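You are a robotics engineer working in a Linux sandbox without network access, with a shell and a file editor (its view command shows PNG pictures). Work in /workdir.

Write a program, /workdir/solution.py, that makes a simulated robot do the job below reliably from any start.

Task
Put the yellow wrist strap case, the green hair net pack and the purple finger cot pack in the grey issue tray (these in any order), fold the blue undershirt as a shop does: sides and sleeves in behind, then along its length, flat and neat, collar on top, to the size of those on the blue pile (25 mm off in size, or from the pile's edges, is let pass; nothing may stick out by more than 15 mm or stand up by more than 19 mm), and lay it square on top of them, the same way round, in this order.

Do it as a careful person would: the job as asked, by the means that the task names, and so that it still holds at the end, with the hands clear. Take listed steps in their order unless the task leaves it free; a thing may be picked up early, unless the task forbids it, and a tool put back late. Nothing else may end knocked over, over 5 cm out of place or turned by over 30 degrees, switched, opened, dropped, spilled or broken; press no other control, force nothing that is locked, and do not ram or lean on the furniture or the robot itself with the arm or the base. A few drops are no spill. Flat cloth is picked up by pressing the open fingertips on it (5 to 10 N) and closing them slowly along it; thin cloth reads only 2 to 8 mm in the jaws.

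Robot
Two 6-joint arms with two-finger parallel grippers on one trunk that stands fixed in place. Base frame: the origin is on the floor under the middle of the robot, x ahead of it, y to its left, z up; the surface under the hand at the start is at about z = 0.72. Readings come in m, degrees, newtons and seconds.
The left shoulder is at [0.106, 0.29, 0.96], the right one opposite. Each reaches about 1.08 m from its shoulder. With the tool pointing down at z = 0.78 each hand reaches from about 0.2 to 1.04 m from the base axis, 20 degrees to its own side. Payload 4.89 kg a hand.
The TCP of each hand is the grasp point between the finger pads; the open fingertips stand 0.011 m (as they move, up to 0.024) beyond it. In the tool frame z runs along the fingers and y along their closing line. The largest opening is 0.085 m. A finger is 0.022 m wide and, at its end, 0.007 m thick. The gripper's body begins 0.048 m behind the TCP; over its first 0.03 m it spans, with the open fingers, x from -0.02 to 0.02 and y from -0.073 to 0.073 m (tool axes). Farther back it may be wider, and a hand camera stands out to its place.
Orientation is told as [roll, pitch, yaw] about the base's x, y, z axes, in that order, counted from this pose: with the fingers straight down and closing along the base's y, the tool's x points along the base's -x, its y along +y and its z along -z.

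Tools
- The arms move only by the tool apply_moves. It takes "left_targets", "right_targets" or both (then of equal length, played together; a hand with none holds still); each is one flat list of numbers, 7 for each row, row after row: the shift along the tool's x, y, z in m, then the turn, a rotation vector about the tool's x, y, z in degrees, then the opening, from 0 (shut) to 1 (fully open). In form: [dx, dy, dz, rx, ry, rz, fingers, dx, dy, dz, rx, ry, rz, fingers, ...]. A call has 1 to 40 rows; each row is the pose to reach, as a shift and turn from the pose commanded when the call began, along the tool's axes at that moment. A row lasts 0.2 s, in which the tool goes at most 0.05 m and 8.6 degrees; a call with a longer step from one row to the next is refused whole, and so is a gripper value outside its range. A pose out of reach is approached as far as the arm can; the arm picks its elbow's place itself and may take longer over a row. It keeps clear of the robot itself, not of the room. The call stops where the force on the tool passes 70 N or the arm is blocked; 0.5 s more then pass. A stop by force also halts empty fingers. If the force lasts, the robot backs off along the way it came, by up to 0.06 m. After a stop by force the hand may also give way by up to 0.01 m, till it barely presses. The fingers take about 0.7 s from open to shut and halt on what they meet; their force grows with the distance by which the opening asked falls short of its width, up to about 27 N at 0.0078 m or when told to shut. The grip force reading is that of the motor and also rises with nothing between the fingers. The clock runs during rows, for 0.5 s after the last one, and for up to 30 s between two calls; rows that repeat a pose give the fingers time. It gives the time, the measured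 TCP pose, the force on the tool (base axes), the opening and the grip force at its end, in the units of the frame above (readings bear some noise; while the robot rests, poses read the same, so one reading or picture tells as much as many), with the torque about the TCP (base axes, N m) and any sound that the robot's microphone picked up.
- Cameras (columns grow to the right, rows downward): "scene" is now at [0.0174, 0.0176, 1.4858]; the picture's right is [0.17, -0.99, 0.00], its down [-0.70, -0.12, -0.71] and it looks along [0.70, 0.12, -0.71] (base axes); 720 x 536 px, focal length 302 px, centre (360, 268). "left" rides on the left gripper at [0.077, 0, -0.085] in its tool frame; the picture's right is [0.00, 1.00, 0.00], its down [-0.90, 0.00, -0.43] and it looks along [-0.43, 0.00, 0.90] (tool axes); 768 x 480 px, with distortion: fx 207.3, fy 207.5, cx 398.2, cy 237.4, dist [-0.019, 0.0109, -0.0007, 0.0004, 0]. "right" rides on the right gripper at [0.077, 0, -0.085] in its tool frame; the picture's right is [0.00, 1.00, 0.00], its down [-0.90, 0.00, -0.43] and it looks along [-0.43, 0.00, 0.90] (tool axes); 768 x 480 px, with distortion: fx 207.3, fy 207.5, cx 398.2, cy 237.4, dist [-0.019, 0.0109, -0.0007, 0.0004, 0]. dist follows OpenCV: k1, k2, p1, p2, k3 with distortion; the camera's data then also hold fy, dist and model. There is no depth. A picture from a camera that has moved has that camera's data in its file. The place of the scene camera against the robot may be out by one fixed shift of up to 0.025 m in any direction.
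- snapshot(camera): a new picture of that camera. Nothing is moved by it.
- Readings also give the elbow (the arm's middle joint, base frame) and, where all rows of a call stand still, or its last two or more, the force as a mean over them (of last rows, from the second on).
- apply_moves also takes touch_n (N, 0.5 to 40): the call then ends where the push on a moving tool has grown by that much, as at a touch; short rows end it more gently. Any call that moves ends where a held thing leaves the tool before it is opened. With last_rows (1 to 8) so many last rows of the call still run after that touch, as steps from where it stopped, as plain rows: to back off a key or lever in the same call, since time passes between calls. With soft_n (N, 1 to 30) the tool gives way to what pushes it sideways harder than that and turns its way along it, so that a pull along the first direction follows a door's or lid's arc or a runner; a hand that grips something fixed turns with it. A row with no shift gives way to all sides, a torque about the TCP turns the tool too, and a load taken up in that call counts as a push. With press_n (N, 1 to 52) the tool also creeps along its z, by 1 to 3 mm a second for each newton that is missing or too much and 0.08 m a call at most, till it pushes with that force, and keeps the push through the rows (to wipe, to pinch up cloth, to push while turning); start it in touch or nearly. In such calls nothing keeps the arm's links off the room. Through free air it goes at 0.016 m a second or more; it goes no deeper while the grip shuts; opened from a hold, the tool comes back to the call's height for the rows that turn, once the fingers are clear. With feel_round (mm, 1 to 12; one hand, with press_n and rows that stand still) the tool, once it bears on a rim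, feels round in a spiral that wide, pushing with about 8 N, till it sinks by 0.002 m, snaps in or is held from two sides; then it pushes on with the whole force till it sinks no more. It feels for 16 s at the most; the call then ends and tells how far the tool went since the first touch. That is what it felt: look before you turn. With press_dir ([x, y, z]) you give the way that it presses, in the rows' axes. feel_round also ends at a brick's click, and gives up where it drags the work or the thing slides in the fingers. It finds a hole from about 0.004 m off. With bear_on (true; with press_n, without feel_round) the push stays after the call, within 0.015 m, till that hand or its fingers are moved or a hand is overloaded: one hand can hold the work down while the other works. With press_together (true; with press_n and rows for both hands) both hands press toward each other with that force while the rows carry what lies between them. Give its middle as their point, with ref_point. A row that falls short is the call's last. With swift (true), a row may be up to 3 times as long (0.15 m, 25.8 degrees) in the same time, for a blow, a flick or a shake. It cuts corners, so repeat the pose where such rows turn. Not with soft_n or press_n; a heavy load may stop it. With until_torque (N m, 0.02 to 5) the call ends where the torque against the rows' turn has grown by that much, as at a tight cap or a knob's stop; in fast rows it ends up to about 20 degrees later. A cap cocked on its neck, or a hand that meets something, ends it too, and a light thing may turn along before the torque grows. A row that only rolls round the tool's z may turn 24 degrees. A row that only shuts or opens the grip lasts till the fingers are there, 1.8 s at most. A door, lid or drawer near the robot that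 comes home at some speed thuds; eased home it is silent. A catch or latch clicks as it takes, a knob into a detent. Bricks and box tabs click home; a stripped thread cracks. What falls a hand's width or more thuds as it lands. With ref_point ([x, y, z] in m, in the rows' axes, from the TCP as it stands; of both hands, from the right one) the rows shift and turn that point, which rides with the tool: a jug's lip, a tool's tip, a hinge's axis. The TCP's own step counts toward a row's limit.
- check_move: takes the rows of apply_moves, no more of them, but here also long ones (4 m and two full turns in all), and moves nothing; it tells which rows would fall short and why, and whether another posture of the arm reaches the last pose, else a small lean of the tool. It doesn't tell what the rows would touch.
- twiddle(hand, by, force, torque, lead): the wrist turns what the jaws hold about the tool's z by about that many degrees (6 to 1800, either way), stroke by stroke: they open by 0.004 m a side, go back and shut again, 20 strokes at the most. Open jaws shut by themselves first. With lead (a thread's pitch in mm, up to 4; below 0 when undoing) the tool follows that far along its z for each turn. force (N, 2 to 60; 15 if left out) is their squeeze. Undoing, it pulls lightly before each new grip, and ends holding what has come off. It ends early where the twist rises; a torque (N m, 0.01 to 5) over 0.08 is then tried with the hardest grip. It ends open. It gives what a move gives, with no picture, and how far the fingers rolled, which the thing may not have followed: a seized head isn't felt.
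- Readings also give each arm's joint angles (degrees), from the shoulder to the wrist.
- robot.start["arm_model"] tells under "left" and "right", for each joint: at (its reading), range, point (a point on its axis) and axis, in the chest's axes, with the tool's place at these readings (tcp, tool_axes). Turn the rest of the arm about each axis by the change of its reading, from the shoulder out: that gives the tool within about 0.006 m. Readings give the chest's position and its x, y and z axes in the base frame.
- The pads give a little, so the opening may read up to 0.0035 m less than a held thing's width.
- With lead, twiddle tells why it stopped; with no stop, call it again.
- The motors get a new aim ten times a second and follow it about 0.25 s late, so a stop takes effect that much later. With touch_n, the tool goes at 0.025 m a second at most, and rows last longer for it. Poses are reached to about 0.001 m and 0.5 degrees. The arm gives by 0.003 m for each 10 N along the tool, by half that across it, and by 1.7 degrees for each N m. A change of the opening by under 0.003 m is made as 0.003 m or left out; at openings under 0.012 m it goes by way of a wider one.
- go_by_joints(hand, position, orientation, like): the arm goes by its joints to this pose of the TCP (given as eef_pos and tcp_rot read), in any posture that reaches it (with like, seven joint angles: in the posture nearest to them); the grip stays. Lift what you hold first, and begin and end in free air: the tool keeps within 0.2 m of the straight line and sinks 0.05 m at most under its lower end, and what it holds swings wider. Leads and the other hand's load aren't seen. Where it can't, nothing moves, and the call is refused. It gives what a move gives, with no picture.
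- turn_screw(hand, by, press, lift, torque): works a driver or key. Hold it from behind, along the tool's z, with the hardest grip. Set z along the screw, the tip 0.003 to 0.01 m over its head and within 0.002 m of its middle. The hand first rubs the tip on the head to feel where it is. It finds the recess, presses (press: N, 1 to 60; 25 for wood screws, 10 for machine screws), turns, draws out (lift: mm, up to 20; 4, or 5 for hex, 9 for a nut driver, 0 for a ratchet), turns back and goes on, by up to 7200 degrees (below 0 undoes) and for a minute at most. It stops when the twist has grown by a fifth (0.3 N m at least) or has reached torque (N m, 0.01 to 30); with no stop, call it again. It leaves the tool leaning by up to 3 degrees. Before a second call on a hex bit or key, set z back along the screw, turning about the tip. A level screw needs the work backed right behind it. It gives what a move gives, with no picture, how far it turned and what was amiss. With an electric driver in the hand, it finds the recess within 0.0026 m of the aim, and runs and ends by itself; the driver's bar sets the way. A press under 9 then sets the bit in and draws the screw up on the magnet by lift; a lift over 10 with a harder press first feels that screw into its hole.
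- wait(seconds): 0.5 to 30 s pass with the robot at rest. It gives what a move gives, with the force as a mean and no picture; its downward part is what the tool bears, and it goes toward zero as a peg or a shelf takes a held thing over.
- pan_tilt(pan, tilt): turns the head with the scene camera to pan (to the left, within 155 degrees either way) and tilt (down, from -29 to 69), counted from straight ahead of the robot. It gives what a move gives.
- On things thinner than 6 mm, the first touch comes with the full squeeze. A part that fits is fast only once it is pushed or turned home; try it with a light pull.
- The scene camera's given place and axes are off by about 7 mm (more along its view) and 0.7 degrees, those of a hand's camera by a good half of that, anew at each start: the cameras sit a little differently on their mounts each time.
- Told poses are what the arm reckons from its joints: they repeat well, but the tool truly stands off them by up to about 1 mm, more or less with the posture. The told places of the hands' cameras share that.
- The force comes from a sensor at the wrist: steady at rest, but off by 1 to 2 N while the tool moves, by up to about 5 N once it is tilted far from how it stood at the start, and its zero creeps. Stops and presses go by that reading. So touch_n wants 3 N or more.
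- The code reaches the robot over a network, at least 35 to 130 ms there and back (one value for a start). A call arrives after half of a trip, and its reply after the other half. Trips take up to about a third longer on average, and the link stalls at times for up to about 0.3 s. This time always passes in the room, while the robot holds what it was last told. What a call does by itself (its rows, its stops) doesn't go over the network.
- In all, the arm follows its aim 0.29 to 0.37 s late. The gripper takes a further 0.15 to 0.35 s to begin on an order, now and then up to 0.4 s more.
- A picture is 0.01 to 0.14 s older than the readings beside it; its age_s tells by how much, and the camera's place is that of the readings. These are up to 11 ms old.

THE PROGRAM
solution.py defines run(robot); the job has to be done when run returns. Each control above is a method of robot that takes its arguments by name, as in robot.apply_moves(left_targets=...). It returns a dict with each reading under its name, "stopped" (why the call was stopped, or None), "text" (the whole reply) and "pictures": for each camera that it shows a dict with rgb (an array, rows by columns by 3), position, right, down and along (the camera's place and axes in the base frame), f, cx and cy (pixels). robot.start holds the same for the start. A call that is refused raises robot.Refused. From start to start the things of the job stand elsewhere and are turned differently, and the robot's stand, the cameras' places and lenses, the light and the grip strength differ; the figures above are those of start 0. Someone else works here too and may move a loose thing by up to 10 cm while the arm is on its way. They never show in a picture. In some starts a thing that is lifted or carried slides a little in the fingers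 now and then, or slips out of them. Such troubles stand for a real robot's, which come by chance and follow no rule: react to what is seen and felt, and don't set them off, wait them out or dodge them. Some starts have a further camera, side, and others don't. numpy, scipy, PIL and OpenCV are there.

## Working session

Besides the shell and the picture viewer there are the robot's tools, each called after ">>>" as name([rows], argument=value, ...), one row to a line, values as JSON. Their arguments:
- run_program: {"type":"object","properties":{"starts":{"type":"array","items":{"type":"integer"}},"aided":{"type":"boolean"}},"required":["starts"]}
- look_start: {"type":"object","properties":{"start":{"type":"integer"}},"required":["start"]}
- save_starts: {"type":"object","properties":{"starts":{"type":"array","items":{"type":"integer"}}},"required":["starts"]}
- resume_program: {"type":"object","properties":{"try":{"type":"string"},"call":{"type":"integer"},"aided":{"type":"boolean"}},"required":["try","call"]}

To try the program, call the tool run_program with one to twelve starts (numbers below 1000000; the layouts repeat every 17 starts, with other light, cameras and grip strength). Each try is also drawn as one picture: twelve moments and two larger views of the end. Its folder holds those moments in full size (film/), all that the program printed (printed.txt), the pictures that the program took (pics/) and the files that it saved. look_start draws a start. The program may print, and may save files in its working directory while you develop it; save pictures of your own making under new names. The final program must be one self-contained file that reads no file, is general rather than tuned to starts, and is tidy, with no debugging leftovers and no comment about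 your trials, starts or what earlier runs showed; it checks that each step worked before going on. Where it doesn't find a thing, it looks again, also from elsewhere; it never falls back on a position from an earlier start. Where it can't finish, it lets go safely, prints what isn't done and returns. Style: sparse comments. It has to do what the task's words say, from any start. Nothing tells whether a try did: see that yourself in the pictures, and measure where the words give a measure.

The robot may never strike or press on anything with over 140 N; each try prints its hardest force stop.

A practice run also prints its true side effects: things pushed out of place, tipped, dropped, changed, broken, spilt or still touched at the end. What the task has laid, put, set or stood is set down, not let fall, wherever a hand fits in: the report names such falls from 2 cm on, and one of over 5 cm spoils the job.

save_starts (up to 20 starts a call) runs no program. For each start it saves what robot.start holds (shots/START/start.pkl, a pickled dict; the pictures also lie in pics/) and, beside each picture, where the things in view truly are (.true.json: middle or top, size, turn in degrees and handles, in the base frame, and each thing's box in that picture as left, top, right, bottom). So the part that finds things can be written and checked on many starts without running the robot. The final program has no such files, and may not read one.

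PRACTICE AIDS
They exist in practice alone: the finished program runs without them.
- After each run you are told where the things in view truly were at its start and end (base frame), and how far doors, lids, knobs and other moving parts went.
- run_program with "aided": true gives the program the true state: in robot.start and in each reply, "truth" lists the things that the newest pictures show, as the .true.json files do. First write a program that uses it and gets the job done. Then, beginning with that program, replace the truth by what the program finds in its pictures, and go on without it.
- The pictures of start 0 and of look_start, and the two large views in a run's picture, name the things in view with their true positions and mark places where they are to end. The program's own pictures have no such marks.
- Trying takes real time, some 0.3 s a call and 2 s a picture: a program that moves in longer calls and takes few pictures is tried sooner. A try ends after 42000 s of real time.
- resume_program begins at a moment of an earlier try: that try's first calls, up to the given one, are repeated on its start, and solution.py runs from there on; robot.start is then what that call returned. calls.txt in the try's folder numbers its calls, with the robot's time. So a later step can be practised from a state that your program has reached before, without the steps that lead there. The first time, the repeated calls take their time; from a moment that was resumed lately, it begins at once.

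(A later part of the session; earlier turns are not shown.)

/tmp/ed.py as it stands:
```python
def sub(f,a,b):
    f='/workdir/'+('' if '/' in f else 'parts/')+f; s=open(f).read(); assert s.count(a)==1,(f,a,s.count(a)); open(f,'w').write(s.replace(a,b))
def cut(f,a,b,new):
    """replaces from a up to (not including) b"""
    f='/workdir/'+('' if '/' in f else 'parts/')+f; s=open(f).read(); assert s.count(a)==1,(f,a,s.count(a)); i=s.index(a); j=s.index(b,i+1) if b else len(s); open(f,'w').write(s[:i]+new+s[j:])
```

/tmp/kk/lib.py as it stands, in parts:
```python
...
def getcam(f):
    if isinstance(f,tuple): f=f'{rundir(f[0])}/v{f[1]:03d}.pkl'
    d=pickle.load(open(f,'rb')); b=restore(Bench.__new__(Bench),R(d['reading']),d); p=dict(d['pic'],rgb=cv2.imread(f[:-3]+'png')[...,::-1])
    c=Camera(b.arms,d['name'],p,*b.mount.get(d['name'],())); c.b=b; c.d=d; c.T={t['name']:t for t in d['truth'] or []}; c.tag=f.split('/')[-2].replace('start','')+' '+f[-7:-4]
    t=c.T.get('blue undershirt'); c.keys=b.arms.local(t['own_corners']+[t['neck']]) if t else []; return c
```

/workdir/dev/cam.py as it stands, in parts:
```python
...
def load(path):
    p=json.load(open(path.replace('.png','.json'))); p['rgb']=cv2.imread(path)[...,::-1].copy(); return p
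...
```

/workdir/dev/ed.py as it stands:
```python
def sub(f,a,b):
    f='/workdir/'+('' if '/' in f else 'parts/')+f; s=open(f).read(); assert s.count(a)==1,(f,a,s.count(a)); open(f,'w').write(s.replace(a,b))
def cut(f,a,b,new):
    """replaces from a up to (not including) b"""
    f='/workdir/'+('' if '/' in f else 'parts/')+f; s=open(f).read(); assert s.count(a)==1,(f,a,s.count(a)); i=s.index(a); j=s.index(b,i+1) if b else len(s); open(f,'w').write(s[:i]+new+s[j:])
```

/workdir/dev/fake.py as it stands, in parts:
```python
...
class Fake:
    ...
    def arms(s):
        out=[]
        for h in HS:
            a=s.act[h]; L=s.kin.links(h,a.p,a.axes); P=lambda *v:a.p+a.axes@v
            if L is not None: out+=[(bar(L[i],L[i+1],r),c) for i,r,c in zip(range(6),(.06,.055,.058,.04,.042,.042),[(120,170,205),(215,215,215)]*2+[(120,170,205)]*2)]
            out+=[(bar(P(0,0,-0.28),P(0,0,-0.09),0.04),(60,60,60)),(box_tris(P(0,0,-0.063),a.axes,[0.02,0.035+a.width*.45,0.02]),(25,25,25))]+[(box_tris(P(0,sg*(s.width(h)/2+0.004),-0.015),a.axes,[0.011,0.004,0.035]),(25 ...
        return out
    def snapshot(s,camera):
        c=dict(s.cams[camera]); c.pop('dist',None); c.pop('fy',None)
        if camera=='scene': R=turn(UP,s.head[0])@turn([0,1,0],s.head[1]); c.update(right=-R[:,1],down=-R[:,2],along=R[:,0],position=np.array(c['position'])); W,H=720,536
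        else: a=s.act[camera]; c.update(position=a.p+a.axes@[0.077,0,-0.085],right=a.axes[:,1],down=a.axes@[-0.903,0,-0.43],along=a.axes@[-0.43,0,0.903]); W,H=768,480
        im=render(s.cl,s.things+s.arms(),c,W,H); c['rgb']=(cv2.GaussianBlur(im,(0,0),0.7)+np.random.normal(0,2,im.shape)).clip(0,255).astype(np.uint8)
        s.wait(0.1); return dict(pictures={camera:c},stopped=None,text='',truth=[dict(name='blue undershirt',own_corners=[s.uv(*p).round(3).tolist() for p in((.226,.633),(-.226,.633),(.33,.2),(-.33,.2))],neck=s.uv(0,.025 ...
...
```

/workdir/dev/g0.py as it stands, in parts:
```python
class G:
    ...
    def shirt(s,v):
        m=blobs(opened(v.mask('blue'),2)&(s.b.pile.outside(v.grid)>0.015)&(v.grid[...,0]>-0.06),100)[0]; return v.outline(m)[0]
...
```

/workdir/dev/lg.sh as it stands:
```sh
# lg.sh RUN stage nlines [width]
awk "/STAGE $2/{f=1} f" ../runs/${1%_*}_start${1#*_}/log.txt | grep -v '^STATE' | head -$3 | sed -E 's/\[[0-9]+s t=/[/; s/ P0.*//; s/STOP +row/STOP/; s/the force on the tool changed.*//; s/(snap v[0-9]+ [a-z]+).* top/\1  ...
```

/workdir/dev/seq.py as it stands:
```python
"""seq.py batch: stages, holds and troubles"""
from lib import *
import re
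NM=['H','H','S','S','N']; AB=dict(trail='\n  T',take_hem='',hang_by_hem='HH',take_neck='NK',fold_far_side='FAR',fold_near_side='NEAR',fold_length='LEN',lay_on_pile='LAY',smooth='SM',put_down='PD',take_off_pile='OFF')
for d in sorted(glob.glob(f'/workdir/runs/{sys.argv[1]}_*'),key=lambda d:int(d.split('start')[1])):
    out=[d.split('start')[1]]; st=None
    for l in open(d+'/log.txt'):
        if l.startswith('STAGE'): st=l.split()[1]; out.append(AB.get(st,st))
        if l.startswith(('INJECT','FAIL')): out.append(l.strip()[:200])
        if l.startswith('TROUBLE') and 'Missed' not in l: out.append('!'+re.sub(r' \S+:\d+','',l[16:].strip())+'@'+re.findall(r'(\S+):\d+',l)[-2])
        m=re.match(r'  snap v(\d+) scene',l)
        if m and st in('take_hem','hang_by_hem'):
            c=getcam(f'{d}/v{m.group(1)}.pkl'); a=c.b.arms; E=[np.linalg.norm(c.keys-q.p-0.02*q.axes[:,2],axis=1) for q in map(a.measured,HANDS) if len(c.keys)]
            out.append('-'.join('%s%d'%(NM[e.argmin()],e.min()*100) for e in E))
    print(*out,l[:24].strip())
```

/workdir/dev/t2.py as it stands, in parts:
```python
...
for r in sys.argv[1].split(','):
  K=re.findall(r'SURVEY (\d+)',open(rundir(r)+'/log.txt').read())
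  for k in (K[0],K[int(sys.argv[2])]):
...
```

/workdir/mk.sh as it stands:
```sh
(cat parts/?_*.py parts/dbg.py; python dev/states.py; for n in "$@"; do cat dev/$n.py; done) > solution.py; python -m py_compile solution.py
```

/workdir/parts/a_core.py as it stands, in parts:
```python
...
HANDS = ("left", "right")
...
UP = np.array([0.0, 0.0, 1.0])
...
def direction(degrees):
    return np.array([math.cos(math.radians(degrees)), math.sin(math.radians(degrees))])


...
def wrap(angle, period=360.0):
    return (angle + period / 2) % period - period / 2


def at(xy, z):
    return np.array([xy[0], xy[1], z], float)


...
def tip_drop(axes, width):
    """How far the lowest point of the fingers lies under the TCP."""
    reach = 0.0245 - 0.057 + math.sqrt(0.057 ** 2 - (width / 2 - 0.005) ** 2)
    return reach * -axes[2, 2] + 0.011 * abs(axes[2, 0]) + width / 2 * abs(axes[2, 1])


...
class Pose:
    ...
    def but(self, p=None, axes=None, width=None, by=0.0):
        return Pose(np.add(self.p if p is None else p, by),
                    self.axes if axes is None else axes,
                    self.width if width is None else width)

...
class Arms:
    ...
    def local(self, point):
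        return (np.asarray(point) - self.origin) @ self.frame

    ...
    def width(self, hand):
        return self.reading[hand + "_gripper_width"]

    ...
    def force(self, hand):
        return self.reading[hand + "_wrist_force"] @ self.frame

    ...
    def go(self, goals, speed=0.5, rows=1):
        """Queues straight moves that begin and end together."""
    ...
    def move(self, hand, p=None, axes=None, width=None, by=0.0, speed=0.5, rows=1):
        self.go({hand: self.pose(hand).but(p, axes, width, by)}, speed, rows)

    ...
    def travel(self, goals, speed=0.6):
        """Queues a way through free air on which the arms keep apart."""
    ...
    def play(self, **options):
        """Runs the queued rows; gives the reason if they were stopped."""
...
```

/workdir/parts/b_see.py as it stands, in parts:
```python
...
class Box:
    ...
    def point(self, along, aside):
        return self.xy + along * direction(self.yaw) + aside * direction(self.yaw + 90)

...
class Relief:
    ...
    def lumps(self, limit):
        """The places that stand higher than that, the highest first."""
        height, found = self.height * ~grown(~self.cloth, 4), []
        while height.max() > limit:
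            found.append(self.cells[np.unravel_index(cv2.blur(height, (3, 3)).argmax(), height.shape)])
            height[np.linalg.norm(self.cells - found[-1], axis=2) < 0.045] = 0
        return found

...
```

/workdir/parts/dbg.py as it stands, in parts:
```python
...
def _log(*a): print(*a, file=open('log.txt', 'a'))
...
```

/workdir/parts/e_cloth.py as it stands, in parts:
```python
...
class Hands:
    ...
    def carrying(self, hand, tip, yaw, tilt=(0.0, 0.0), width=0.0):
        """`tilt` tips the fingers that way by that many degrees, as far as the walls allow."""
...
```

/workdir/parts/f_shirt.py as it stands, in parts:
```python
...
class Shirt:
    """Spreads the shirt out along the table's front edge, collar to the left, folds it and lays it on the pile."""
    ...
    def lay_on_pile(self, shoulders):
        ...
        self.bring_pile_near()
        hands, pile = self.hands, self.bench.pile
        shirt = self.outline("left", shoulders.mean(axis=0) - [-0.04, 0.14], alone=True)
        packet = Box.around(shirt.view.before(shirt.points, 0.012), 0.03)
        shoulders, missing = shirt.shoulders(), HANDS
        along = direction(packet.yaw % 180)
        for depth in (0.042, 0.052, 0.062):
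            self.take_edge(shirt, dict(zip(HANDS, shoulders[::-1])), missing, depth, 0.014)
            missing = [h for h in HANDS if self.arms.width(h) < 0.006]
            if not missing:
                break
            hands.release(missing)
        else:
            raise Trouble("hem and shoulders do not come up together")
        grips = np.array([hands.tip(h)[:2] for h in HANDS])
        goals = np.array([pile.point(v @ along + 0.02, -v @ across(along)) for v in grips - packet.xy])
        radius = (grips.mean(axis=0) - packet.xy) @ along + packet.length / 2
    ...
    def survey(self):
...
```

```bash
cd /workdir/dev && cat > tru.py <<'EOF'
"""tru.py batch [survey index]: the true shirt against the pile"""
from lib import *
import re
for n,d in enumerate(sorted(glob.glob(f'../runs/{sys.argv[1]}_start*'))):
    r=d[8:].replace('start',''); K=re.findall(r'SURVEY (\d+)',open(d+'/log.txt').read())
    if not K: continue
    c=getcam((r,int(K[int((sys.argv+[-1])[2])])-1)); t=c.T['blue undershirt']; P=[q for k,q in c.T.items() if k.startswith('folded')]; p=c.b.pile
    loc=lambda v:(((c.b.arms.local(v)[...,:2]-p.xy)@np.array([direction(p.yaw),direction(p.yaw+90)]).T)*1000).round().astype(int).tolist()
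    print(r,'corners',sorted(loc(t['corners']),key=heading),'top %d'%((t['top_z']-.779)*1000+.5),t['lies_open'],[(loc(q['centre']),q['size'],round(wrap(q['yaw']+90-p.yaw)),q['foot_top_z']) for q in P[-1:]],'seen %.3f %.3f h %.4f'%(p.length,p.width,p.height))
EOF
python tru.py 067 -3 | tr -d ','; python - <<'EOF'
import sys; sys.path.insert(0,'/workdir/dev')
from lib import *
for s in (0,5,11): print([ (q['name'],q['centre'],q['size'],q['yaw'],q.get('foot_top_z')) for c in ('scene',) for q in json.load(open(f'/workdir/shots/{s}/pics/000_{c}.true.json'))['things'] if 'folded' in q['name'] or 'pile' in q['name']])
EOF
```

```text
067_100 corners [[-146 -148] [170 -135] [159 129] [-160 127]] top 37 0.28 [([16 5] [0.286 0.372 0.02] -2 [0.716 0.742])] seen 0.343 0.272 h 0.0574
067_101 corners [[-152 -128] [155 -138] [157 134] [-150 132]] top 47 0.26 [([10 10] [0.286 0.372 0.02] 0 [0.716 0.742])] seen 0.341 0.272 h 0.0580
067_102 corners [[-151 -135] [165 -130] [142 141] [-161 132]] top 39 0.27 [([14 11] [0.286 0.372 0.02] -1 [0.716 0.742])] seen 0.343 0.271 h 0.0583
067_104 corners [[-151 -143] [160 -148] [158 119] [-146 123]] top 36 0.27 [([17 5] [0.286 0.372 0.02] -1 [0.716 0.742])] seen 0.340 0.271 h 0.0580
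067_90 corners [[-150 -136] [154 -139] [157 136] [-146 133]] top 39 0.27 [([19 -2] [0.286 0.372 0.02] -3 [0.716 0.742])] seen 0.341 0.272 h 0.0568
067_92 corners [[-158 -134] [139 -128] [145 132] [-157 132]] top 41 0.27 [([20 3] [0.286 0.372 0.02] -2 [0.716 0.742])] seen 0.340 0.271 h 0.0570
067_93 corners [[-143 -142] [159 -139] [164 134] [-161 127]] top 39 0.27 [([12 12] [0.286 0.372 0.02] -2 [0.716 0.742])] seen 0.342 0.272 h 0.0580
067_94 corners [[-172 -146] [141 -143] [123 137] [-178 133]] top 31 0.27 [([15 10] [0.286 0.372 0.02] -2 [0.716 0.742])] seen 0.342 0.272 h 0.0585
067_95 corners [[-142 -146] [176 -137] [144 149] [-131 142]] top 34 0.28 [([17 12] [0.286 0.372 0.02] -2 [0.716 0.742])] seen 0.340 0.272 h 0.0588
067_96 corners [[-157 -141] [153 -135] [142 125] [-167 128]] top 40 0.26 [([14 3] [0.286 0.372 0.02] -2 [0.716 0.742])] seen 0.341 0.271 h 0.0572
067_97 corners [[-143 -151] [154 -132] [144 143] [-153 126]] top 31 0.28 [([16 4] [0.286 0.372 0.02] -2 [0.716 0.742])] seen 0.341 0.271 h 0.0571
[]
[]
[]
```

```bash
cd /workdir && cp -r parts parts_bak_067 && cd dev && python - <<'EOF'
from ed import *
sub('f_shirt.py','missing = [h for h in HANDS if self.arms.width(h) < 0.006]','missing = [h for h in missing if self.arms.width(h) < 0.006]')
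EOF
cat > m3.py <<'EOF'

ROUNDS=3
def xpat(self,place,z=0.007,spin=0):
    arms, pile = self.arms, self.bench.pile
    pose = self.hands.carrying("right", at(pile.point(*place), pile.height), pile.yaw + 90 + spin)
    pose = pose.but(at(pose.p, tip_drop(pose.axes, pose.width) + pile.height + z))
    if arms.pose("right").width: arms.move("right", width=0.0)
    arms.travel({"right": pose.but(by=0.045 * UP)})
    arms.go({"right": pose}, 0.12)
    arms.move("right"); arms.play(); F=arms.force('right')[2]
    arms.move("right", by=0.045 * UP); arms.play(); self.bench.robot.snapshot(camera='right')
    _log('PAT',np.round(np.array(place)*1000).tolist(),'F %.1f'%F,'TOP',round((self.bench.robot.shirt['top_z']-.779)*1000))
_sv=Shirt.survey
def _keep(s): s.relief=_sv(s); return s.relief
Shirt.survey=_keep
_sm2=Shirt.smooth
def _more(s):
    _sm2(s); _log('INJECT'); cells=s.relief.cells[s.relief.cloth]
    try:
        for side in (-1,1):
            c=cells[(cells@[1,1.5*side]).argmax()]
            for d in (0.006,0.028,0.05): xpat(s,c+[-0.006+0.25*d,-side*d])
        for q in s.survey().lumps(0.025)[:5]: xpat(s,q,0.004,90)
        s.survey()
    except Trouble: pass
Shirt.smooth=_more
EOF
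cd .. && sh mk.sh m0 m3 m1 && python -c "print([(s,s%17) for s in (103,105,106,107,108,109,110,111,112,113,117,118)])"
```

```text
[(103, 1), (105, 3), (106, 4), (107, 5), (108, 6), (109, 7), (110, 8), (111, 9), (112, 10), (113, 11), (117, 15), (118, 16)]
```

>>> run_program(starts=[103,105,106,107,108,109,110,111,112,113,117,118], aided=true)

```text
start 103: the program ran to its end; ended at 219 s after 137 calls; force stops 0; side effects: none; picture: runs/068_start103/film.png
truly, at the start (base frame, m): yellow wrist strap case middle [0.779, 0.34, 0.733], turned -68.0 degrees; tray top [0.953, 0.36, 0.724], turned -101.0 degrees; green hair net pack middle [0.679, 0.245, 0.735], turned -82.0 degrees; purple finger cot pack middle [0.588, 0.374, 0.735], turned 77.0 degrees; blue undershirt middle [0.792, -0.047, 0.759], its own corners (two of the hem, then the upper outer ends) [[0.682, 0.027, 0.722], [0.752, -0.017, 0.722], [0.762, -0.11, 0.721], [0.746, 0.091, 0.721]], the middle of its top edge [0.907, -0.086, 0.722], 14% lying open
truly, at the end (base frame, m): yellow wrist strap case middle [0.914, 0.374, 0.737], turned -13.0 degrees; tray top [0.952, 0.364, 0.724], turned -101.0 degrees; green hair net pack middle [1.003, 0.38, 0.739], turned -11.0 degrees; purple finger cot pack middle [0.99, 0.318, 0.739], turned -14.0 degrees; blue undershirt middle [0.664, -0.46, 0.748], its own corners (two of the hem, then the upper outer ends) [[0.584, -0.253, 0.735], [0.993, -0.344, 0.733], [0.544, -0.523, 0.75], [0.64, -0.638, 0.721]], the middle of its top edge [0.546, -0.493, 0.722], 26% lying open; folded blue undershirt middle [0.864, -0.526, 0.769], turned -91.0 degrees; folded blue undershirt middle [0.88, -0.526, 0.749], turned -89.0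 degrees; folded blue undershirt middle [0.876, -0.523, 0.729], turned -92.0 degrees
wall 11:10:00
Starting the shirt over: the cloth is not in the jaws.
Starting the shirt over: the left hand cannot get at the cloth at [ 0.02 -0.54].
Not done: the undershirt folded and laid on the pile (the left hand cannot get at the cloth at [ 0.02 -0.54]).

start 105: the program ran to its end; ended at 423 s after 232 calls; force stops 0; side effects: shirt pile was pushed out of place; picture: runs/068_start105/film.png
truly, at the start (base frame, m): yellow wrist strap case middle [0.798, 0.237, 0.733], turned -63.0 degrees; tray top [0.996, 0.285, 0.724], turned -124.0 degrees; green hair net pack middle [0.646, 0.394, 0.735], turned -94.0 degrees; purple finger cot pack middle [0.603, 0.244, 0.735], turned -105.0 degrees; blue undershirt middle [0.73, -0.16, 0.759], its own corners (two of the hem, then the upper outer ends) [[0.608, -0.109, 0.722], [0.685, -0.138, 0.722], [0.713, -0.227, 0.721], [0.658, -0.034, 0.721]], the middle of its top edge [0.85, -0.176, 0.722], 14% lying open
truly, at the end (base frame, m): yellow wrist strap case middle [1.122, 0.426, 0.737], turned 0.0 degrees; tray top [1.168, 0.422, 0.724], turned -90.0 degrees; green hair net pack middle [1.215, 0.447, 0.739], turned 180.0 degrees; purple finger cot pack middle [1.217, 0.389, 0.739], turned 179.0 degrees; blue undershirt middle [0.735, -0.443, 0.79], its own corners (two of the hem, then the upper outer ends) [[0.856, -0.401, 0.793], [0.903, -0.497, 0.786], [0.774, -0.393, 0.784], [0.751, -0.458, 0.795]], the middle of its top edge [0.904, -0.415, 0.78], 28% lying open; folded blue undershirt middle [0.744, -0.433, 0.769], turned -88.0 degrees; folded blue undershirt middle [0.76, -0.43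, 0.749], turned -87.0 degrees; folded blue undershirt middle [0.754, -0.428, 0.729], turned -90.0 degrees
wall 11:10:00

start 106: the program ran to its end; ended at 358 s after 205 calls; force stops 0; side effects: shirt pile was pushed out of place; picture: runs/068_start106/film.png
truly, at the start (base frame, m): yellow wrist strap case middle [0.678, 0.432, 0.733], turned -84.0 degrees; tray top [0.888, 0.401, 0.724], turned -123.0 degrees; green hair net pack middle [0.568, 0.374, 0.735], turned -91.0 degrees; purple finger cot pack middle [0.488, 0.367, 0.735], turned 80.0 degrees; blue undershirt middle [0.69, -0.026, 0.759], its own corners (two of the hem, then the upper outer ends) [[0.561, 0.005, 0.722], [0.642, -0.012, 0.722], [0.684, -0.096, 0.721], [0.598, 0.086, 0.721]], the middle of its top edge [0.811, -0.023, 0.722], 14% lying open
truly, at the end (base frame, m): yellow wrist strap case middle [1.046, 0.483, 0.737], turned 1.0 degrees; tray top [1.097, 0.478, 0.724], turned -90.0 degrees; green hair net pack middle [1.14, 0.505, 0.739], turned 0.0 degrees; purple finger cot pack middle [1.143, 0.446, 0.739], turned 179.0 degrees; blue undershirt middle [0.718, -0.428, 0.79], its own corners (two of the hem, then the upper outer ends) [[0.878, -0.387, 0.79], [0.847, -0.511, 0.793], [0.741, -0.401, 0.784], [0.746, -0.477, 0.792]], the middle of its top edge [0.884, -0.404, 0.786], 28% lying open; folded blue undershirt middle [0.748, -0.43, 0.769], turned -92.0 degrees; folded blue undershirt middle [0.752, -0.427, 0.749], turned -90.0 degrees; folded blue undershirt middle [0.747, -0.425, 0.729], turned -92.0 degrees
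wall 11:10:00

start 107: the program ran to its end; ended at 371 s after 203 calls; force stops 0; side effects: none; picture: runs/068_start107/film.png
truly, at the start (base frame, m): yellow wrist strap case middle [0.743, 0.415, 0.733], turned -63.0 degrees; tray top [0.896, 0.268, 0.724], turned -85.0 degrees; green hair net pack middle [0.649, 0.282, 0.735], turned -124.0 degrees; purple finger cot pack middle [0.504, 0.321, 0.735], turned -98.0 degrees; blue undershirt middle [0.655, 0.014, 0.759], its own corners (two of the hem, then the upper outer ends) [[0.535, 0.071, 0.722], [0.611, 0.038, 0.722], [0.635, -0.052, 0.721], [0.588, 0.143, 0.721]], the middle of its top edge [0.774, -0.007, 0.722], 14% lying open
truly, at the end (base frame, m): yellow wrist strap case middle [1.067, 0.475, 0.737], turned 2.0 degrees; tray top [1.113, 0.47, 0.724], turned -90.0 degrees; green hair net pack middle [1.159, 0.495, 0.739], turned -179.0 degrees; purple finger cot pack middle [1.163, 0.434, 0.739], turned 178.0 degrees; blue undershirt middle [0.736, -0.386, 0.79], its own corners (two of the hem, then the upper outer ends) [[0.889, -0.366, 0.794], [0.852, -0.501, 0.792], [0.757, -0.372, 0.784], [0.746, -0.432, 0.802]], the middle of its top edge [0.907, -0.39, 0.784], 27% lying open; folded blue undershirt middle [0.755, -0.388, 0.769], turned -97.0 degrees; folded blue undershirt middle [0.771, -0.396, 0.749], turned -96.0 degrees; folded blue undershirt middle [0.765, -0.391, 0.729], turned -98.0 degrees
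wall 11:10:16

start 108: the program ran to its end; ended at 716 s after 329 calls; force stops 0; side effects: shirt pile was pushed out of place; picture: runs/068_start108/film.png
truly, at the start (base frame, m): yellow wrist strap case middle [0.672, 0.305, 0.733], turned -88.0 degrees; tray top [0.913, 0.414, 0.724], turned -63.0 degrees; green hair net pack middle [0.532, 0.321, 0.735], turned -115.0 degrees; purple finger cot pack middle [0.511, 0.431, 0.735], turned 132.0 degrees; blue undershirt middle [0.717, -0.009, 0.759], its own corners (two of the hem, then the upper outer ends) [[0.615, 0.075, 0.722], [0.68, 0.025, 0.722], [0.681, -0.069, 0.721], [0.684, 0.132, 0.721]], the middle of its top edge [0.827, -0.06, 0.722], 14% lying open
truly, at the end (base frame, m): yellow wrist strap case middle [1.077, 0.477, 0.737], turned 180.0 degrees; tray top [1.12, 0.472, 0.724], turned -90.0 degrees; green hair net pack middle [1.17, 0.5, 0.739], turned -179.0 degrees; purple finger cot pack middle [1.169, 0.44, 0.739], turned -180.0 degrees; blue undershirt middle [0.779, -0.383, 0.791], its own corners (two of the hem, then the upper outer ends) [[0.926, -0.332, 0.79], [0.929, -0.464, 0.791], [0.795, -0.36, 0.784], [0.784, -0.401, 0.789]], the middle of its top edge [0.942, -0.355, 0.783], 27% lying open; folded blue undershirt middle [0.793, -0.378, 0.769], turned -88.0 degrees; folded blue undershirt middle [0.805, -0.373, 0.749], turned -86.0 degrees; folded blue undershirt middle [0.799, -0.372, 0.729], turned -89.0 degrees
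wall 11:10:17
Starting the shirt over: hem and shoulders do not come up together.
Starting the shirt over: the hem does not come to lie free.

start 109: the program ran to its end; ended at 359 s after 196 calls; force stops 0; side effects: none; picture: runs/068_start109/film.png
truly, at the start (base frame, m): yellow wrist strap case middle [0.718, 0.284, 0.733], turned -87.0 degrees; tray top [0.879, 0.271, 0.724], turned -91.0 degrees; green hair net pack middle [0.648, 0.294, 0.735], turned -87.0 degrees; purple finger cot pack middle [0.656, 0.42, 0.735], turned -103.0 degrees; blue undershirt middle [0.732, -0.147, 0.759], its own corners (two of the hem, then the upper outer ends) [[0.628, -0.066, 0.722], [0.695, -0.114, 0.722], [0.698, -0.208, 0.721], [0.696, -0.007, 0.721]], the middle of its top edge [0.844, -0.195, 0.722], 14% lying open
truly, at the end (base frame, m): yellow wrist strap case middle [1.119, 0.429, 0.737], turned 1.0 degrees; tray top [1.165, 0.423, 0.724], turned -90.0 degrees; green hair net pack middle [1.208, 0.451, 0.739], turned 1.0 degrees; purple finger cot pack middle [1.214, 0.384, 0.739], turned 176.0 degrees; blue undershirt middle [0.71, -0.441, 0.791], its own corners (two of the hem, then the upper outer ends) [[0.851, -0.338, 0.795], [0.846, -0.52, 0.792], [0.726, -0.422, 0.784], [0.706, -0.473, 0.804]], the middle of its top edge [0.888, -0.436, 0.78], 28% lying open; folded blue undershirt middle [0.732, -0.431, 0.769], turned -91.0 degrees; folded blue undershirt middle [0.748, -0.431, 0.749], turned -90.0 degrees; folded blue undershirt middle [0.744, -0.429, 0.729], turned -93.0 degrees
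wall 11:10:16

start 110: the program ran to its end; ended at 350 s after 205 calls; force stops 0; side effects: shirt pile was pushed out of place; picture: runs/068_start110/film.png
truly, at the start (base frame, m): yellow wrist strap case middle [0.714, 0.339, 0.733], turned -96.0 degrees; tray top [0.895, 0.359, 0.724], turned -63.0 degrees; green hair net pack middle [0.543, 0.3, 0.735], turned -89.0 degrees; purple finger cot pack middle [0.606, 0.347, 0.735], turned -81.0 degrees; blue undershirt middle [0.774, -0.074, 0.759], its own corners (two of the hem, then the upper outer ends) [[0.648, -0.032, 0.722], [0.727, -0.055, 0.722], [0.762, -0.143, 0.721], [0.693, 0.046, 0.721]], the middle of its top edge [0.895, -0.082, 0.722], 14% lying open; grey issue tray middle [0.895, 0.359, 0.737], turned -63.0 degrees
truly, at the end (base frame, m): yellow wrist strap case middle [1.069, 0.475, 0.737], turned -176.0 degrees; tray top [1.12, 0.47, 0.724], turned -90.0 degrees; green hair net pack middle [1.16, 0.499, 0.739], turned -177.0 degrees; purple finger cot pack middle [1.165, 0.436, 0.739], turned 179.0 degrees; blue undershirt middle [0.712, -0.38, 0.79], its own corners (two of the hem, then the upper outer ends) [[0.873, -0.362, 0.786], [0.85, -0.492, 0.789], [0.736, -0.366, 0.784], [0.707, -0.408, 0.8]], the middle of its top edge [0.875, -0.409, 0.781], 28% lying open; folded blue undershirt middle [0.73, -0.378, 0.769], turned -108.0 degrees; folded blue undershirt middle [0.743, -0.38, 0.749], turned -107.0 degrees; folded blue undershirt middle [0.738, -0.37, 0.729], turned -110.0 degrees
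wall 11:10:16

start 111: the program ran to its end; ended at 408 s after 199 calls; force stops 0; side effects: none; picture: runs/068_start111/film.png
truly, at the start (base frame, m): yellow wrist strap case middle [0.703, 0.246, 0.733], turned -116.0 degrees; tray top [0.9, 0.335, 0.724], turned -62.0 degrees; green hair net pack middle [0.685, 0.383, 0.735], turned 86.0 degrees; purple finger cot pack middle [0.594, 0.346, 0.735], turned -98.0 degrees; blue undershirt middle [0.772, -0.112, 0.759], its own corners (two of the hem, then the upper outer ends) [[0.667, -0.03, 0.722], [0.734, -0.079, 0.722], [0.738, -0.172, 0.721], [0.734, 0.029, 0.721]], the middle of its top edge [0.883, -0.159, 0.722], 14% lying open
truly, at the end (base frame, m): yellow wrist strap case middle [0.881, 0.334, 0.737], turned -161.0 degrees; tray top [0.907, 0.342, 0.724], turned -63.0 degrees; green hair net pack middle [0.951, 0.382, 0.739], turned 23.0 degrees; purple finger cot pack middle [0.968, 0.329, 0.739], turned -156.0 degrees; blue undershirt middle [0.686, -0.208, 0.74], its own corners (two of the hem, then the upper outer ends) [[0.637, -0.134, 0.743], [0.892, -0.22, 0.727], [0.533, -0.267, 0.721], [0.598, -0.282, 0.721]], the middle of its top edge [0.741, -0.263, 0.736], 23% lying open; folded blue undershirt middle [0.823, -0.472, 0.769], turned -106.0 degrees; folded blue undershirt middle [0.837, -0.475, 0.749], turned -105.0 degrees; folded blue undershirt middle [0.832, -0.465, 0.729], turned -108.0 degrees; grey issue tray middle [0.907, 0.342, 0.737], turned -63.0 degrees
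wall 11:09:59
Starting the shirt over: the hands do not hold the hem.
Starting the shirt over: the hem does not come to lie free.
Not done: the undershirt folded and laid on the pile (the cloth is not in the jaws).

start 112: the program ran to its end; ended at 406 s after 239 calls; force stops 0; side effects: none; picture: runs/068_start112/film.png
truly, at the start (base frame, m): yellow wrist strap case middle [0.671, 0.344, 0.733], turned -71.0 degrees; tray top [0.902, 0.41, 0.724], turned -55.0 degrees; green hair net pack middle [0.585, 0.375, 0.735], turned -88.0 degrees; purple finger cot pack middle [0.505, 0.423, 0.735], turned -119.0 degrees; blue undershirt middle [0.734, 0.025, 0.759], its own corners (two of the hem, then the upper outer ends) [[0.602, 0.029, 0.722], [0.684, 0.029, 0.722], [0.743, -0.043, 0.721], [0.621, 0.116, 0.721]], the middle of its top edge [0.852, 0.054, 0.722], 14% lying open
truly, at the end (base frame, m): yellow wrist strap case middle [0.861, 0.391, 0.737], turned -147.0 degrees; tray top [0.901, 0.413, 0.724], turned -55.0 degrees; green hair net pack middle [0.928, 0.463, 0.739], turned -144.0 degrees; purple finger cot pack middle [0.961, 0.411, 0.739], turned -148.0 degrees; blue undershirt middle [0.758, -0.581, 0.79], its own corners (two of the hem, then the upper outer ends) [[0.902, -0.533, 0.791], [0.919, -0.612, 0.79], [0.79, -0.519, 0.789], [0.76, -0.621, 0.788]], the middle of its top edge [0.917, -0.532, 0.792], 27% lying open; folded blue undershirt middle [0.756, -0.566, 0.769], turned -82.0 degrees; folded blue undershirt middle [0.769, -0.56, 0.749], turned -81.0 degrees; folded blue undershirt middle [0.763, -0.553, 0.729], turned -84.0 degrees
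wall 11:10:15

start 113: the program ran to its end; ended at 384 s after 218 calls; force stops 0; side effects: none; picture: runs/068_start113/film.png
truly, at the start (base frame, m): yellow wrist strap case middle [0.625, 0.293, 0.733], turned -65.0 degrees; tray top [0.951, 0.354, 0.724], turned -81.0 degrees; green hair net pack middle [0.63, 0.433, 0.735], turned -50.0 degrees; purple finger cot pack middle [0.541, 0.42, 0.735], turned -71.0 degrees; blue undershirt middle [0.734, 0.01, 0.759], its own corners (two of the hem, then the upper outer ends) [[0.641, 0.105, 0.722], [0.701, 0.048, 0.722], [0.693, -0.045, 0.721], [0.716, 0.155, 0.721]], the middle of its top edge [0.839, -0.051, 0.722], 14% lying open
truly, at the end (base frame, m): yellow wrist strap case middle [0.901, 0.36, 0.737], turned 9.0 degrees; tray top [0.946, 0.361, 0.724], turned -81.0 degrees; green hair net pack middle [0.989, 0.396, 0.739], turned -171.0 degrees; purple finger cot pack middle [1.0, 0.338, 0.739], turned -171.0 degrees; blue undershirt middle [0.792, -0.45, 0.79], its own corners (two of the hem, then the upper outer ends) [[0.911, -0.342, 0.791], [0.958, -0.467, 0.796], [0.795, -0.454, 0.796], [0.811, -0.477, 0.799]], the middle of its top edge [0.944, -0.371, 0.784], 28% lying open; folded blue undershirt middle [0.796, -0.428, 0.769], turned -73.0 degrees; folded blue undershirt middle [0.806, -0.431, 0.749], turned -71.0 degrees; folded blue undershirt middle [0.799, -0.424, 0.729], turned -74.0 degrees
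wall 11:09:59

start 117: the program ran to its end; ended at 390 s after 220 calls; force stops 0; side effects: none; picture: runs/068_start117/film.png
truly, at the start (base frame, m): yellow wrist strap case middle [0.69, 0.404, 0.733], turned -72.0 degrees; tray top [0.873, 0.376, 0.724], turned -58.0 degrees; green hair net pack middle [0.598, 0.462, 0.735], turned -67.0 degrees; purple finger cot pack middle [0.52, 0.413, 0.735], turned -98.0 degrees; blue undershirt middle [0.755, -0.012, 0.759], its own corners (two of the hem, then the upper outer ends) [[0.623, -0.008, 0.722], [0.705, -0.008, 0.722], [0.764, -0.081, 0.721], [0.642, 0.079, 0.721]], the middle of its top edge [0.873, 0.017, 0.722], 14% lying open
truly, at the end (base frame, m): yellow wrist strap case middle [0.819, 0.353, 0.737], turned -148.0 degrees; tray top [0.868, 0.377, 0.724], turned -58.0 degrees; green hair net pack middle [0.889, 0.423, 0.739], turned -147.0 degrees; purple finger cot pack middle [0.926, 0.378, 0.739], turned -148.0 degrees; blue undershirt middle [0.735, -0.396, 0.79], its own corners (two of the hem, then the upper outer ends) [[0.868, -0.302, 0.788], [0.889, -0.424, 0.793], [0.754, -0.364, 0.784], [0.747, -0.412, 0.788]], the middle of its top edge [0.898, -0.335, 0.78], 28% lying open; folded blue undershirt middle [0.745, -0.378, 0.769], turned -76.0 degrees; folded blue undershirt middle [0.757, -0.377, 0.749], turned -75.0 degrees; folded blue undershirt middle [0.75, -0.371, 0.729], turned -78.0 degrees; grey issue tray middle [0.868, 0.377, 0.737], turned -58.0 degrees
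wall 11:09:59

start 118: the program ran to its end; ended at 393 s after 225 calls; force stops 0; side effects: none; picture: runs/068_start118/film.png
truly, at the start (base frame, m): yellow wrist strap case middle [0.709, 0.5, 0.733], turned -106.0 degrees; tray top [0.838, 0.361, 0.724], turned -88.0 degrees; green hair net pack middle [0.561, 0.348, 0.735], turned -64.0 degrees; purple finger cot pack middle [0.597, 0.506, 0.735], turned -28.0 degrees; blue undershirt middle [0.753, 0.071, 0.759], its own corners (two of the hem, then the upper outer ends) [[0.625, 0.107, 0.722], [0.705, 0.087, 0.722], [0.744, 0.002, 0.721], [0.666, 0.187, 0.721]], the middle of its top edge [0.874, 0.069, 0.722], 14% lying open
truly, at the end (base frame, m): yellow wrist strap case middle [0.793, 0.366, 0.737], turned -176.0 degrees; tray top [0.837, 0.365, 0.724], turned -88.0 degrees; green hair net pack middle [0.883, 0.391, 0.739], turned 3.0 degrees; purple finger cot pack middle [0.887, 0.329, 0.739], turned -1.0 degrees; blue undershirt middle [0.803, -0.359, 0.789], its own corners (two of the hem, then the upper outer ends) [[0.945, -0.346, 0.792], [0.924, -0.468, 0.793], [0.865, -0.333, 0.786], [0.819, -0.418, 0.793]], the middle of its top edge [0.966, -0.382, 0.785], 28% lying open; folded blue undershirt middle [0.814, -0.352, 0.769], turned -105.0 degrees; folded blue undershirt middle [0.825, -0.355, 0.749], turned -104.0 degrees; grey issue tray middle [0.837, 0.365, 0.737], turned -88.0 degrees; folded blue undershirt middle [0.82, -0.346, 0.729], turned -107.0 degrees
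wall 11:10:12
```

```bash
cd /workdir/dev; python seq.py 068 | cut -c1-260; for d in ../runs/068_*; do echo "== ${d##*start}" $(awk '/ top /{for(i=1;i<NF;i++) if($i=="top") t=$(i+1)} /^SURVEY/{printf "S%d ", (t-0.779)*1000+.5} /^PAT/{gsub(/\.0/,""); printf "%s%s F%s>%s ",$2,$3,$5,$7}' $d/log.txt); done
```

```text
103 
  T  S2-S1 HH NK !the cloth is not in the jaws@comb PD 
  T !the left hand cannot get at the cloth at [ 0.02 -0.54]@trail PD 
  T !the left hand cannot get at the cloth at [ 0.02 -0.54]@trail PD #91 [1555s t=219.4] 2 |l
105 
  T  S2-S1 HH NK FAR NEAR LEN LAY SM INJECT FAIL run:1820 run:1891 do:1766 attempt:1732 _spyfal:1853 fold_and_lay:1718 _more:1885 xpat:1868 AttributeError: 'NoneType' object has no attribute 'but' FAIL run:1820 run:1891 d
106 
  T  S2-S1 HH NK FAR NEAR LEN LAY SM INJECT FAIL run:1820 run:1891 do:1766 attempt:1732 _spyfal:1853 fold_and_lay:1718 _more:1885 xpat:1868 AttributeError: 'NoneType' object has no attribute 'but' FAIL run:1820 run:1891 d
107 
  T  S2-S1 HH NK FAR NEAR LEN LAY SM INJECT FAIL run:1820 run:1891 do:1766 attempt:1732 _spyfal:1853 fold_and_lay:1718 _more:1885 xpat:1868 AttributeError: 'NoneType' object has no attribute 'but' FAIL run:1820 run:1891 d
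108 
  T  S1-S2 HH NK FAR NEAR LEN LAY !hem and shoulders do not come up together@attempt PD 
  T  H21-S0 H0-S0 H0-S5 !the hem does not come to lie free@g PD 
  T  H3-N3 H3-S2 S1-S1 HH NK FAR NEAR LEN LAY SM INJECT FAIL run:1820 run:1891 do:1766 attempt:1732 _spyfal:1853 fold_and_lay:1718 _more:1885 xpat:1868 AttributeError: 'NoneType' object has no attribute 'but' FAIL run:1820 run:1891 d
109 
  T  S2-S2 HH NK FAR NEAR LEN LAY SM INJECT FAIL run:1820 run:1891 do:1766 attempt:1732 _spyfal:1853 fold_and_lay:1718 _more:1885 xpat:1868 AttributeError: 'NoneType' object has no attribute 'but' FAIL run:1820 run:1891 d
110 
  T  S2-S2 HH NK FAR NEAR LEN LAY SM INJECT FAIL run:1820 run:1891 do:1766 attempt:1732 _spyfal:1853 fold_and_lay:1718 _more:1885 xpat:1868 AttributeError: 'NoneType' object has no attribute 'but' FAIL run:1820 run:1891 d
111 
  T  S3-S2 HH !the hands do not hold the hem@g PD 
  T  S13-H1 S13-S1 H5-S1 !the hem does not come to lie free@g PD 
  T  S4-S3 HH NK FAR !the cloth is not in the jaws@comb PD #141 [3974s t=408.4] 2 |
112 
  T  S9-S0 HH NK FAR NEAR LEN LAY SM INJECT #162 [3627s t=405.7] 2 |
113 
  T  S2-S1 HH NK FAR NEAR LEN LAY SM INJECT #146 [3543s t=384.4] 2 |
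117 
  T  S8-H0 S8-S2 HH NK FAR NEAR LEN LAY SM INJECT #148 [3799s t=389.5] 2 |
118 
  T  S2-S1 HH NK FAR NEAR LEN LAY SM INJECT #153 [3633s t=392.5] 2 |
== 103
== 105 S45 S41 S34 [156,-139] F3.3>34 [161,-117] F9.5>34 [166,-95] F6.3>34 [144,130] F4.6>34 [150,108] F7.5>34 [155,86] F3.9>34 S34 [14,31] F20.2>34 [-98,-132] F19.8>33 [-53,-120] F18.4>33
== 106 S49 S39 S39 [149,-132] F6.4>39 [155,-110] F6.8>39 [160,-88] F3.7>39 [120,138] F3.9>36 [126,116] F10.4>36 [131,94] F11.5>34 S34
== 107 S43 S42 S40 [152,-134] F2.7>40 [157,-112] F2>40 [163,-90] F1.6>40 [140,128] F2.8>37 [146,106] F4.8>37 [152,84] F3.1>37 S37 [-35,-41] F22.5>37 [115,-115] F15.4>35
== 108 S49 S36 [156,-128] F9.4>33 [161,-106] F8.8>33 [166,-84] F3.3>33 [146,124] F4.9>33 [151,102] F4.8>33 [156,80] F4>33 S33
== 109 S44 S40 S35 [138,-136] F10.9>35 [144,-115] F9.7>35 [149,-93] F6.9>35 [142,113] F9>35 [147,91] F7.2>35 [153,69] F2.1>35 S35
== 110 S41 S37 [148,-126] F8.1>35 [154,-105] F7.3>35 [159,-82] F7.1>35 [140,129] F6.2>35 [146,107] F5.8>35 [152,85] F3.3>35 S35 [-86,46] F21.9>35 [91,-121] F19.6>33 [-153,101] F16.1>33 [-43,62] F21>33
== 111
== 112 S37 S37 [177,-125] F1.1>37 [182,-103] F3.9>35 [188,-81] F1>33 [150,118] F3.6>33 [156,96] F8>33 [162,74] F7.6>33 S33 [-112,95] F21.1>33 [-123,43] F22.6>33 [-64,95] F17.4>32 [11,80] F19.4>32 [-116,-112] F21>32 S32
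== 113 S44 S44 [166,-129] F2.9>32 [171,-107] F1.8>33 [177,-85] F0.5>33 [144,116] F1.7>32 [150,94] F1.1>32 [155,72] F0.4>32 S32 [-126,88] F12.9>32 [8,-36] F13.7>31 [-83,104] F10.9>30 [-50,-100] F12.2>30 [-31,31] F15.1>30 S30
== 117 S38 S37 [150,-138] F3.5>32 [156,-116] F4.7>32 [162,-94] F3.8>32 [144,118] F2>32 [150,96] F1.4>32 [155,74] F0.5>32 S32 [-150,95] F15>31 [-104,98] F12.5>31 [-76,30] F16.1>31 [21,39] F9>31 [65,94] F12.7>31 S31
== 118 S41 S36 [153,-134] F9.6>34 [158,-112] F10.1>33 [164,-90] F9.3>35 [143,124] F7.7>35 [148,102] F8.6>35 [154,80] F6.5>35 S35 [-116,41] F17.8>35 [145,-134] F14.5>33 [15,-139] F17>33 [35,32] F15>34 [65,116] F14.3>34 S34
```

```bash
cd /workdir/dev && sh lg.sh 068_103 take_neck 22 170 | cut -c1-170; python rd.py 068_111 0 2 6 0.6; cp ../v/b.png ../v/a.png;  python rd.py 068_108 0 1 6 0.6
```

```text
STAGE take_neck t 171.0 None
#73 [172.9] 6 |l [0.16,0.121,0.291] F[0.7,-0.3,-0.2] w0.0847 |r [0.42,-0.26,0.185] F[0.0,-0.3,0.1] w0.0027 
  snap v040 left top 0.905
#74 [175.2] 7 |l [0.162,-0.047,0.024] F[-0.8,0.7,5.5] w0.0452 |r [0.42,-0.26,0.185] F[-0.2,-0.4,0.2] w0.0027 
#75 [176.8] 1 |l [0.162,-0.047,0.027] F[1.0,0.9,6.3] w0.0049 
#76 [179.4] 8 |l [0.12,0.216,0.524] F[0.1,-0.8,-0.6] w0.0042 |r [0.12,-0.316,0.624] F[0.2,0.1,-0.9] w0.0027 
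#77 [183.2] 2 touch_n=3 |l [0.12,0.294,0.511] F[-0.3,-0.1,0.2] w0.0 |r [0.121,-0.394,0.639] F[-0.4,-0.6,-0.4] w0.0027 STOP 2 (left hand): the held thing left the tool; th
#78 [188.8] 20 |l [0.379,0.319,0.094] F[0.2,-0.1,0.2] w0.0 |r [0.468,-0.364,0.138] F[-1.2,-0.1,-0.4] w0.003 
TROUBLE Trouble the cloth is not in the jaws attempt:1076 take_neck:1448 comb:1342 check:1254
STAGE put_down t 188.8 None
#79 [193.0] 10 |l [0.38,0.319,0.177] F[0.2,0.1,0.0] w0.035 |r [0.462,-0.313,0.168] F[-0.2,-0.4,0.0] w0.0353 
STAGE trail t 193.0 None
#80 [195.1] 6 |l [0.091,0.323,0.33] F[0.0,-0.1,0.7] w0.0851 |r [0.18,-0.141,0.369] F[-0.4,-0.2,0.4] w0.0851 
  snap v041 right top 0.81
#81 [197.5] 7 |l [0.016,-0.383,0.296] F[0.1,-0.3,0.4] w0.0851 |r [0.078,-0.574,0.329] F[-0.4,-0.2,0.7] w0.0851 
  snap v042 left top 0.81
TROUBLE Trouble the left hand cannot get at the cloth at [ 0.02 -0.54] g:1849 attempt:1076 trail:1389 touching:1162
STAGE put_down t 197.5 None
STAGE trail t 197.5 None
#82 [199.9] 7 |l [0.091,0.324,0.33] F[0.4,0.1,0.4] w0.0851 |r [0.179,-0.141,0.369] F[-0.1,0.0,0.1] w0.0851 
  snap v043 right top 0.81
#83 [202.2] 7 |l [0.015,-0.383,0.295] F[0.1,0.1,0.2] w0.0851 |r [0.078,-0.573,0.33] F[-0.2,0.4,0.8] w0.0851 
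```

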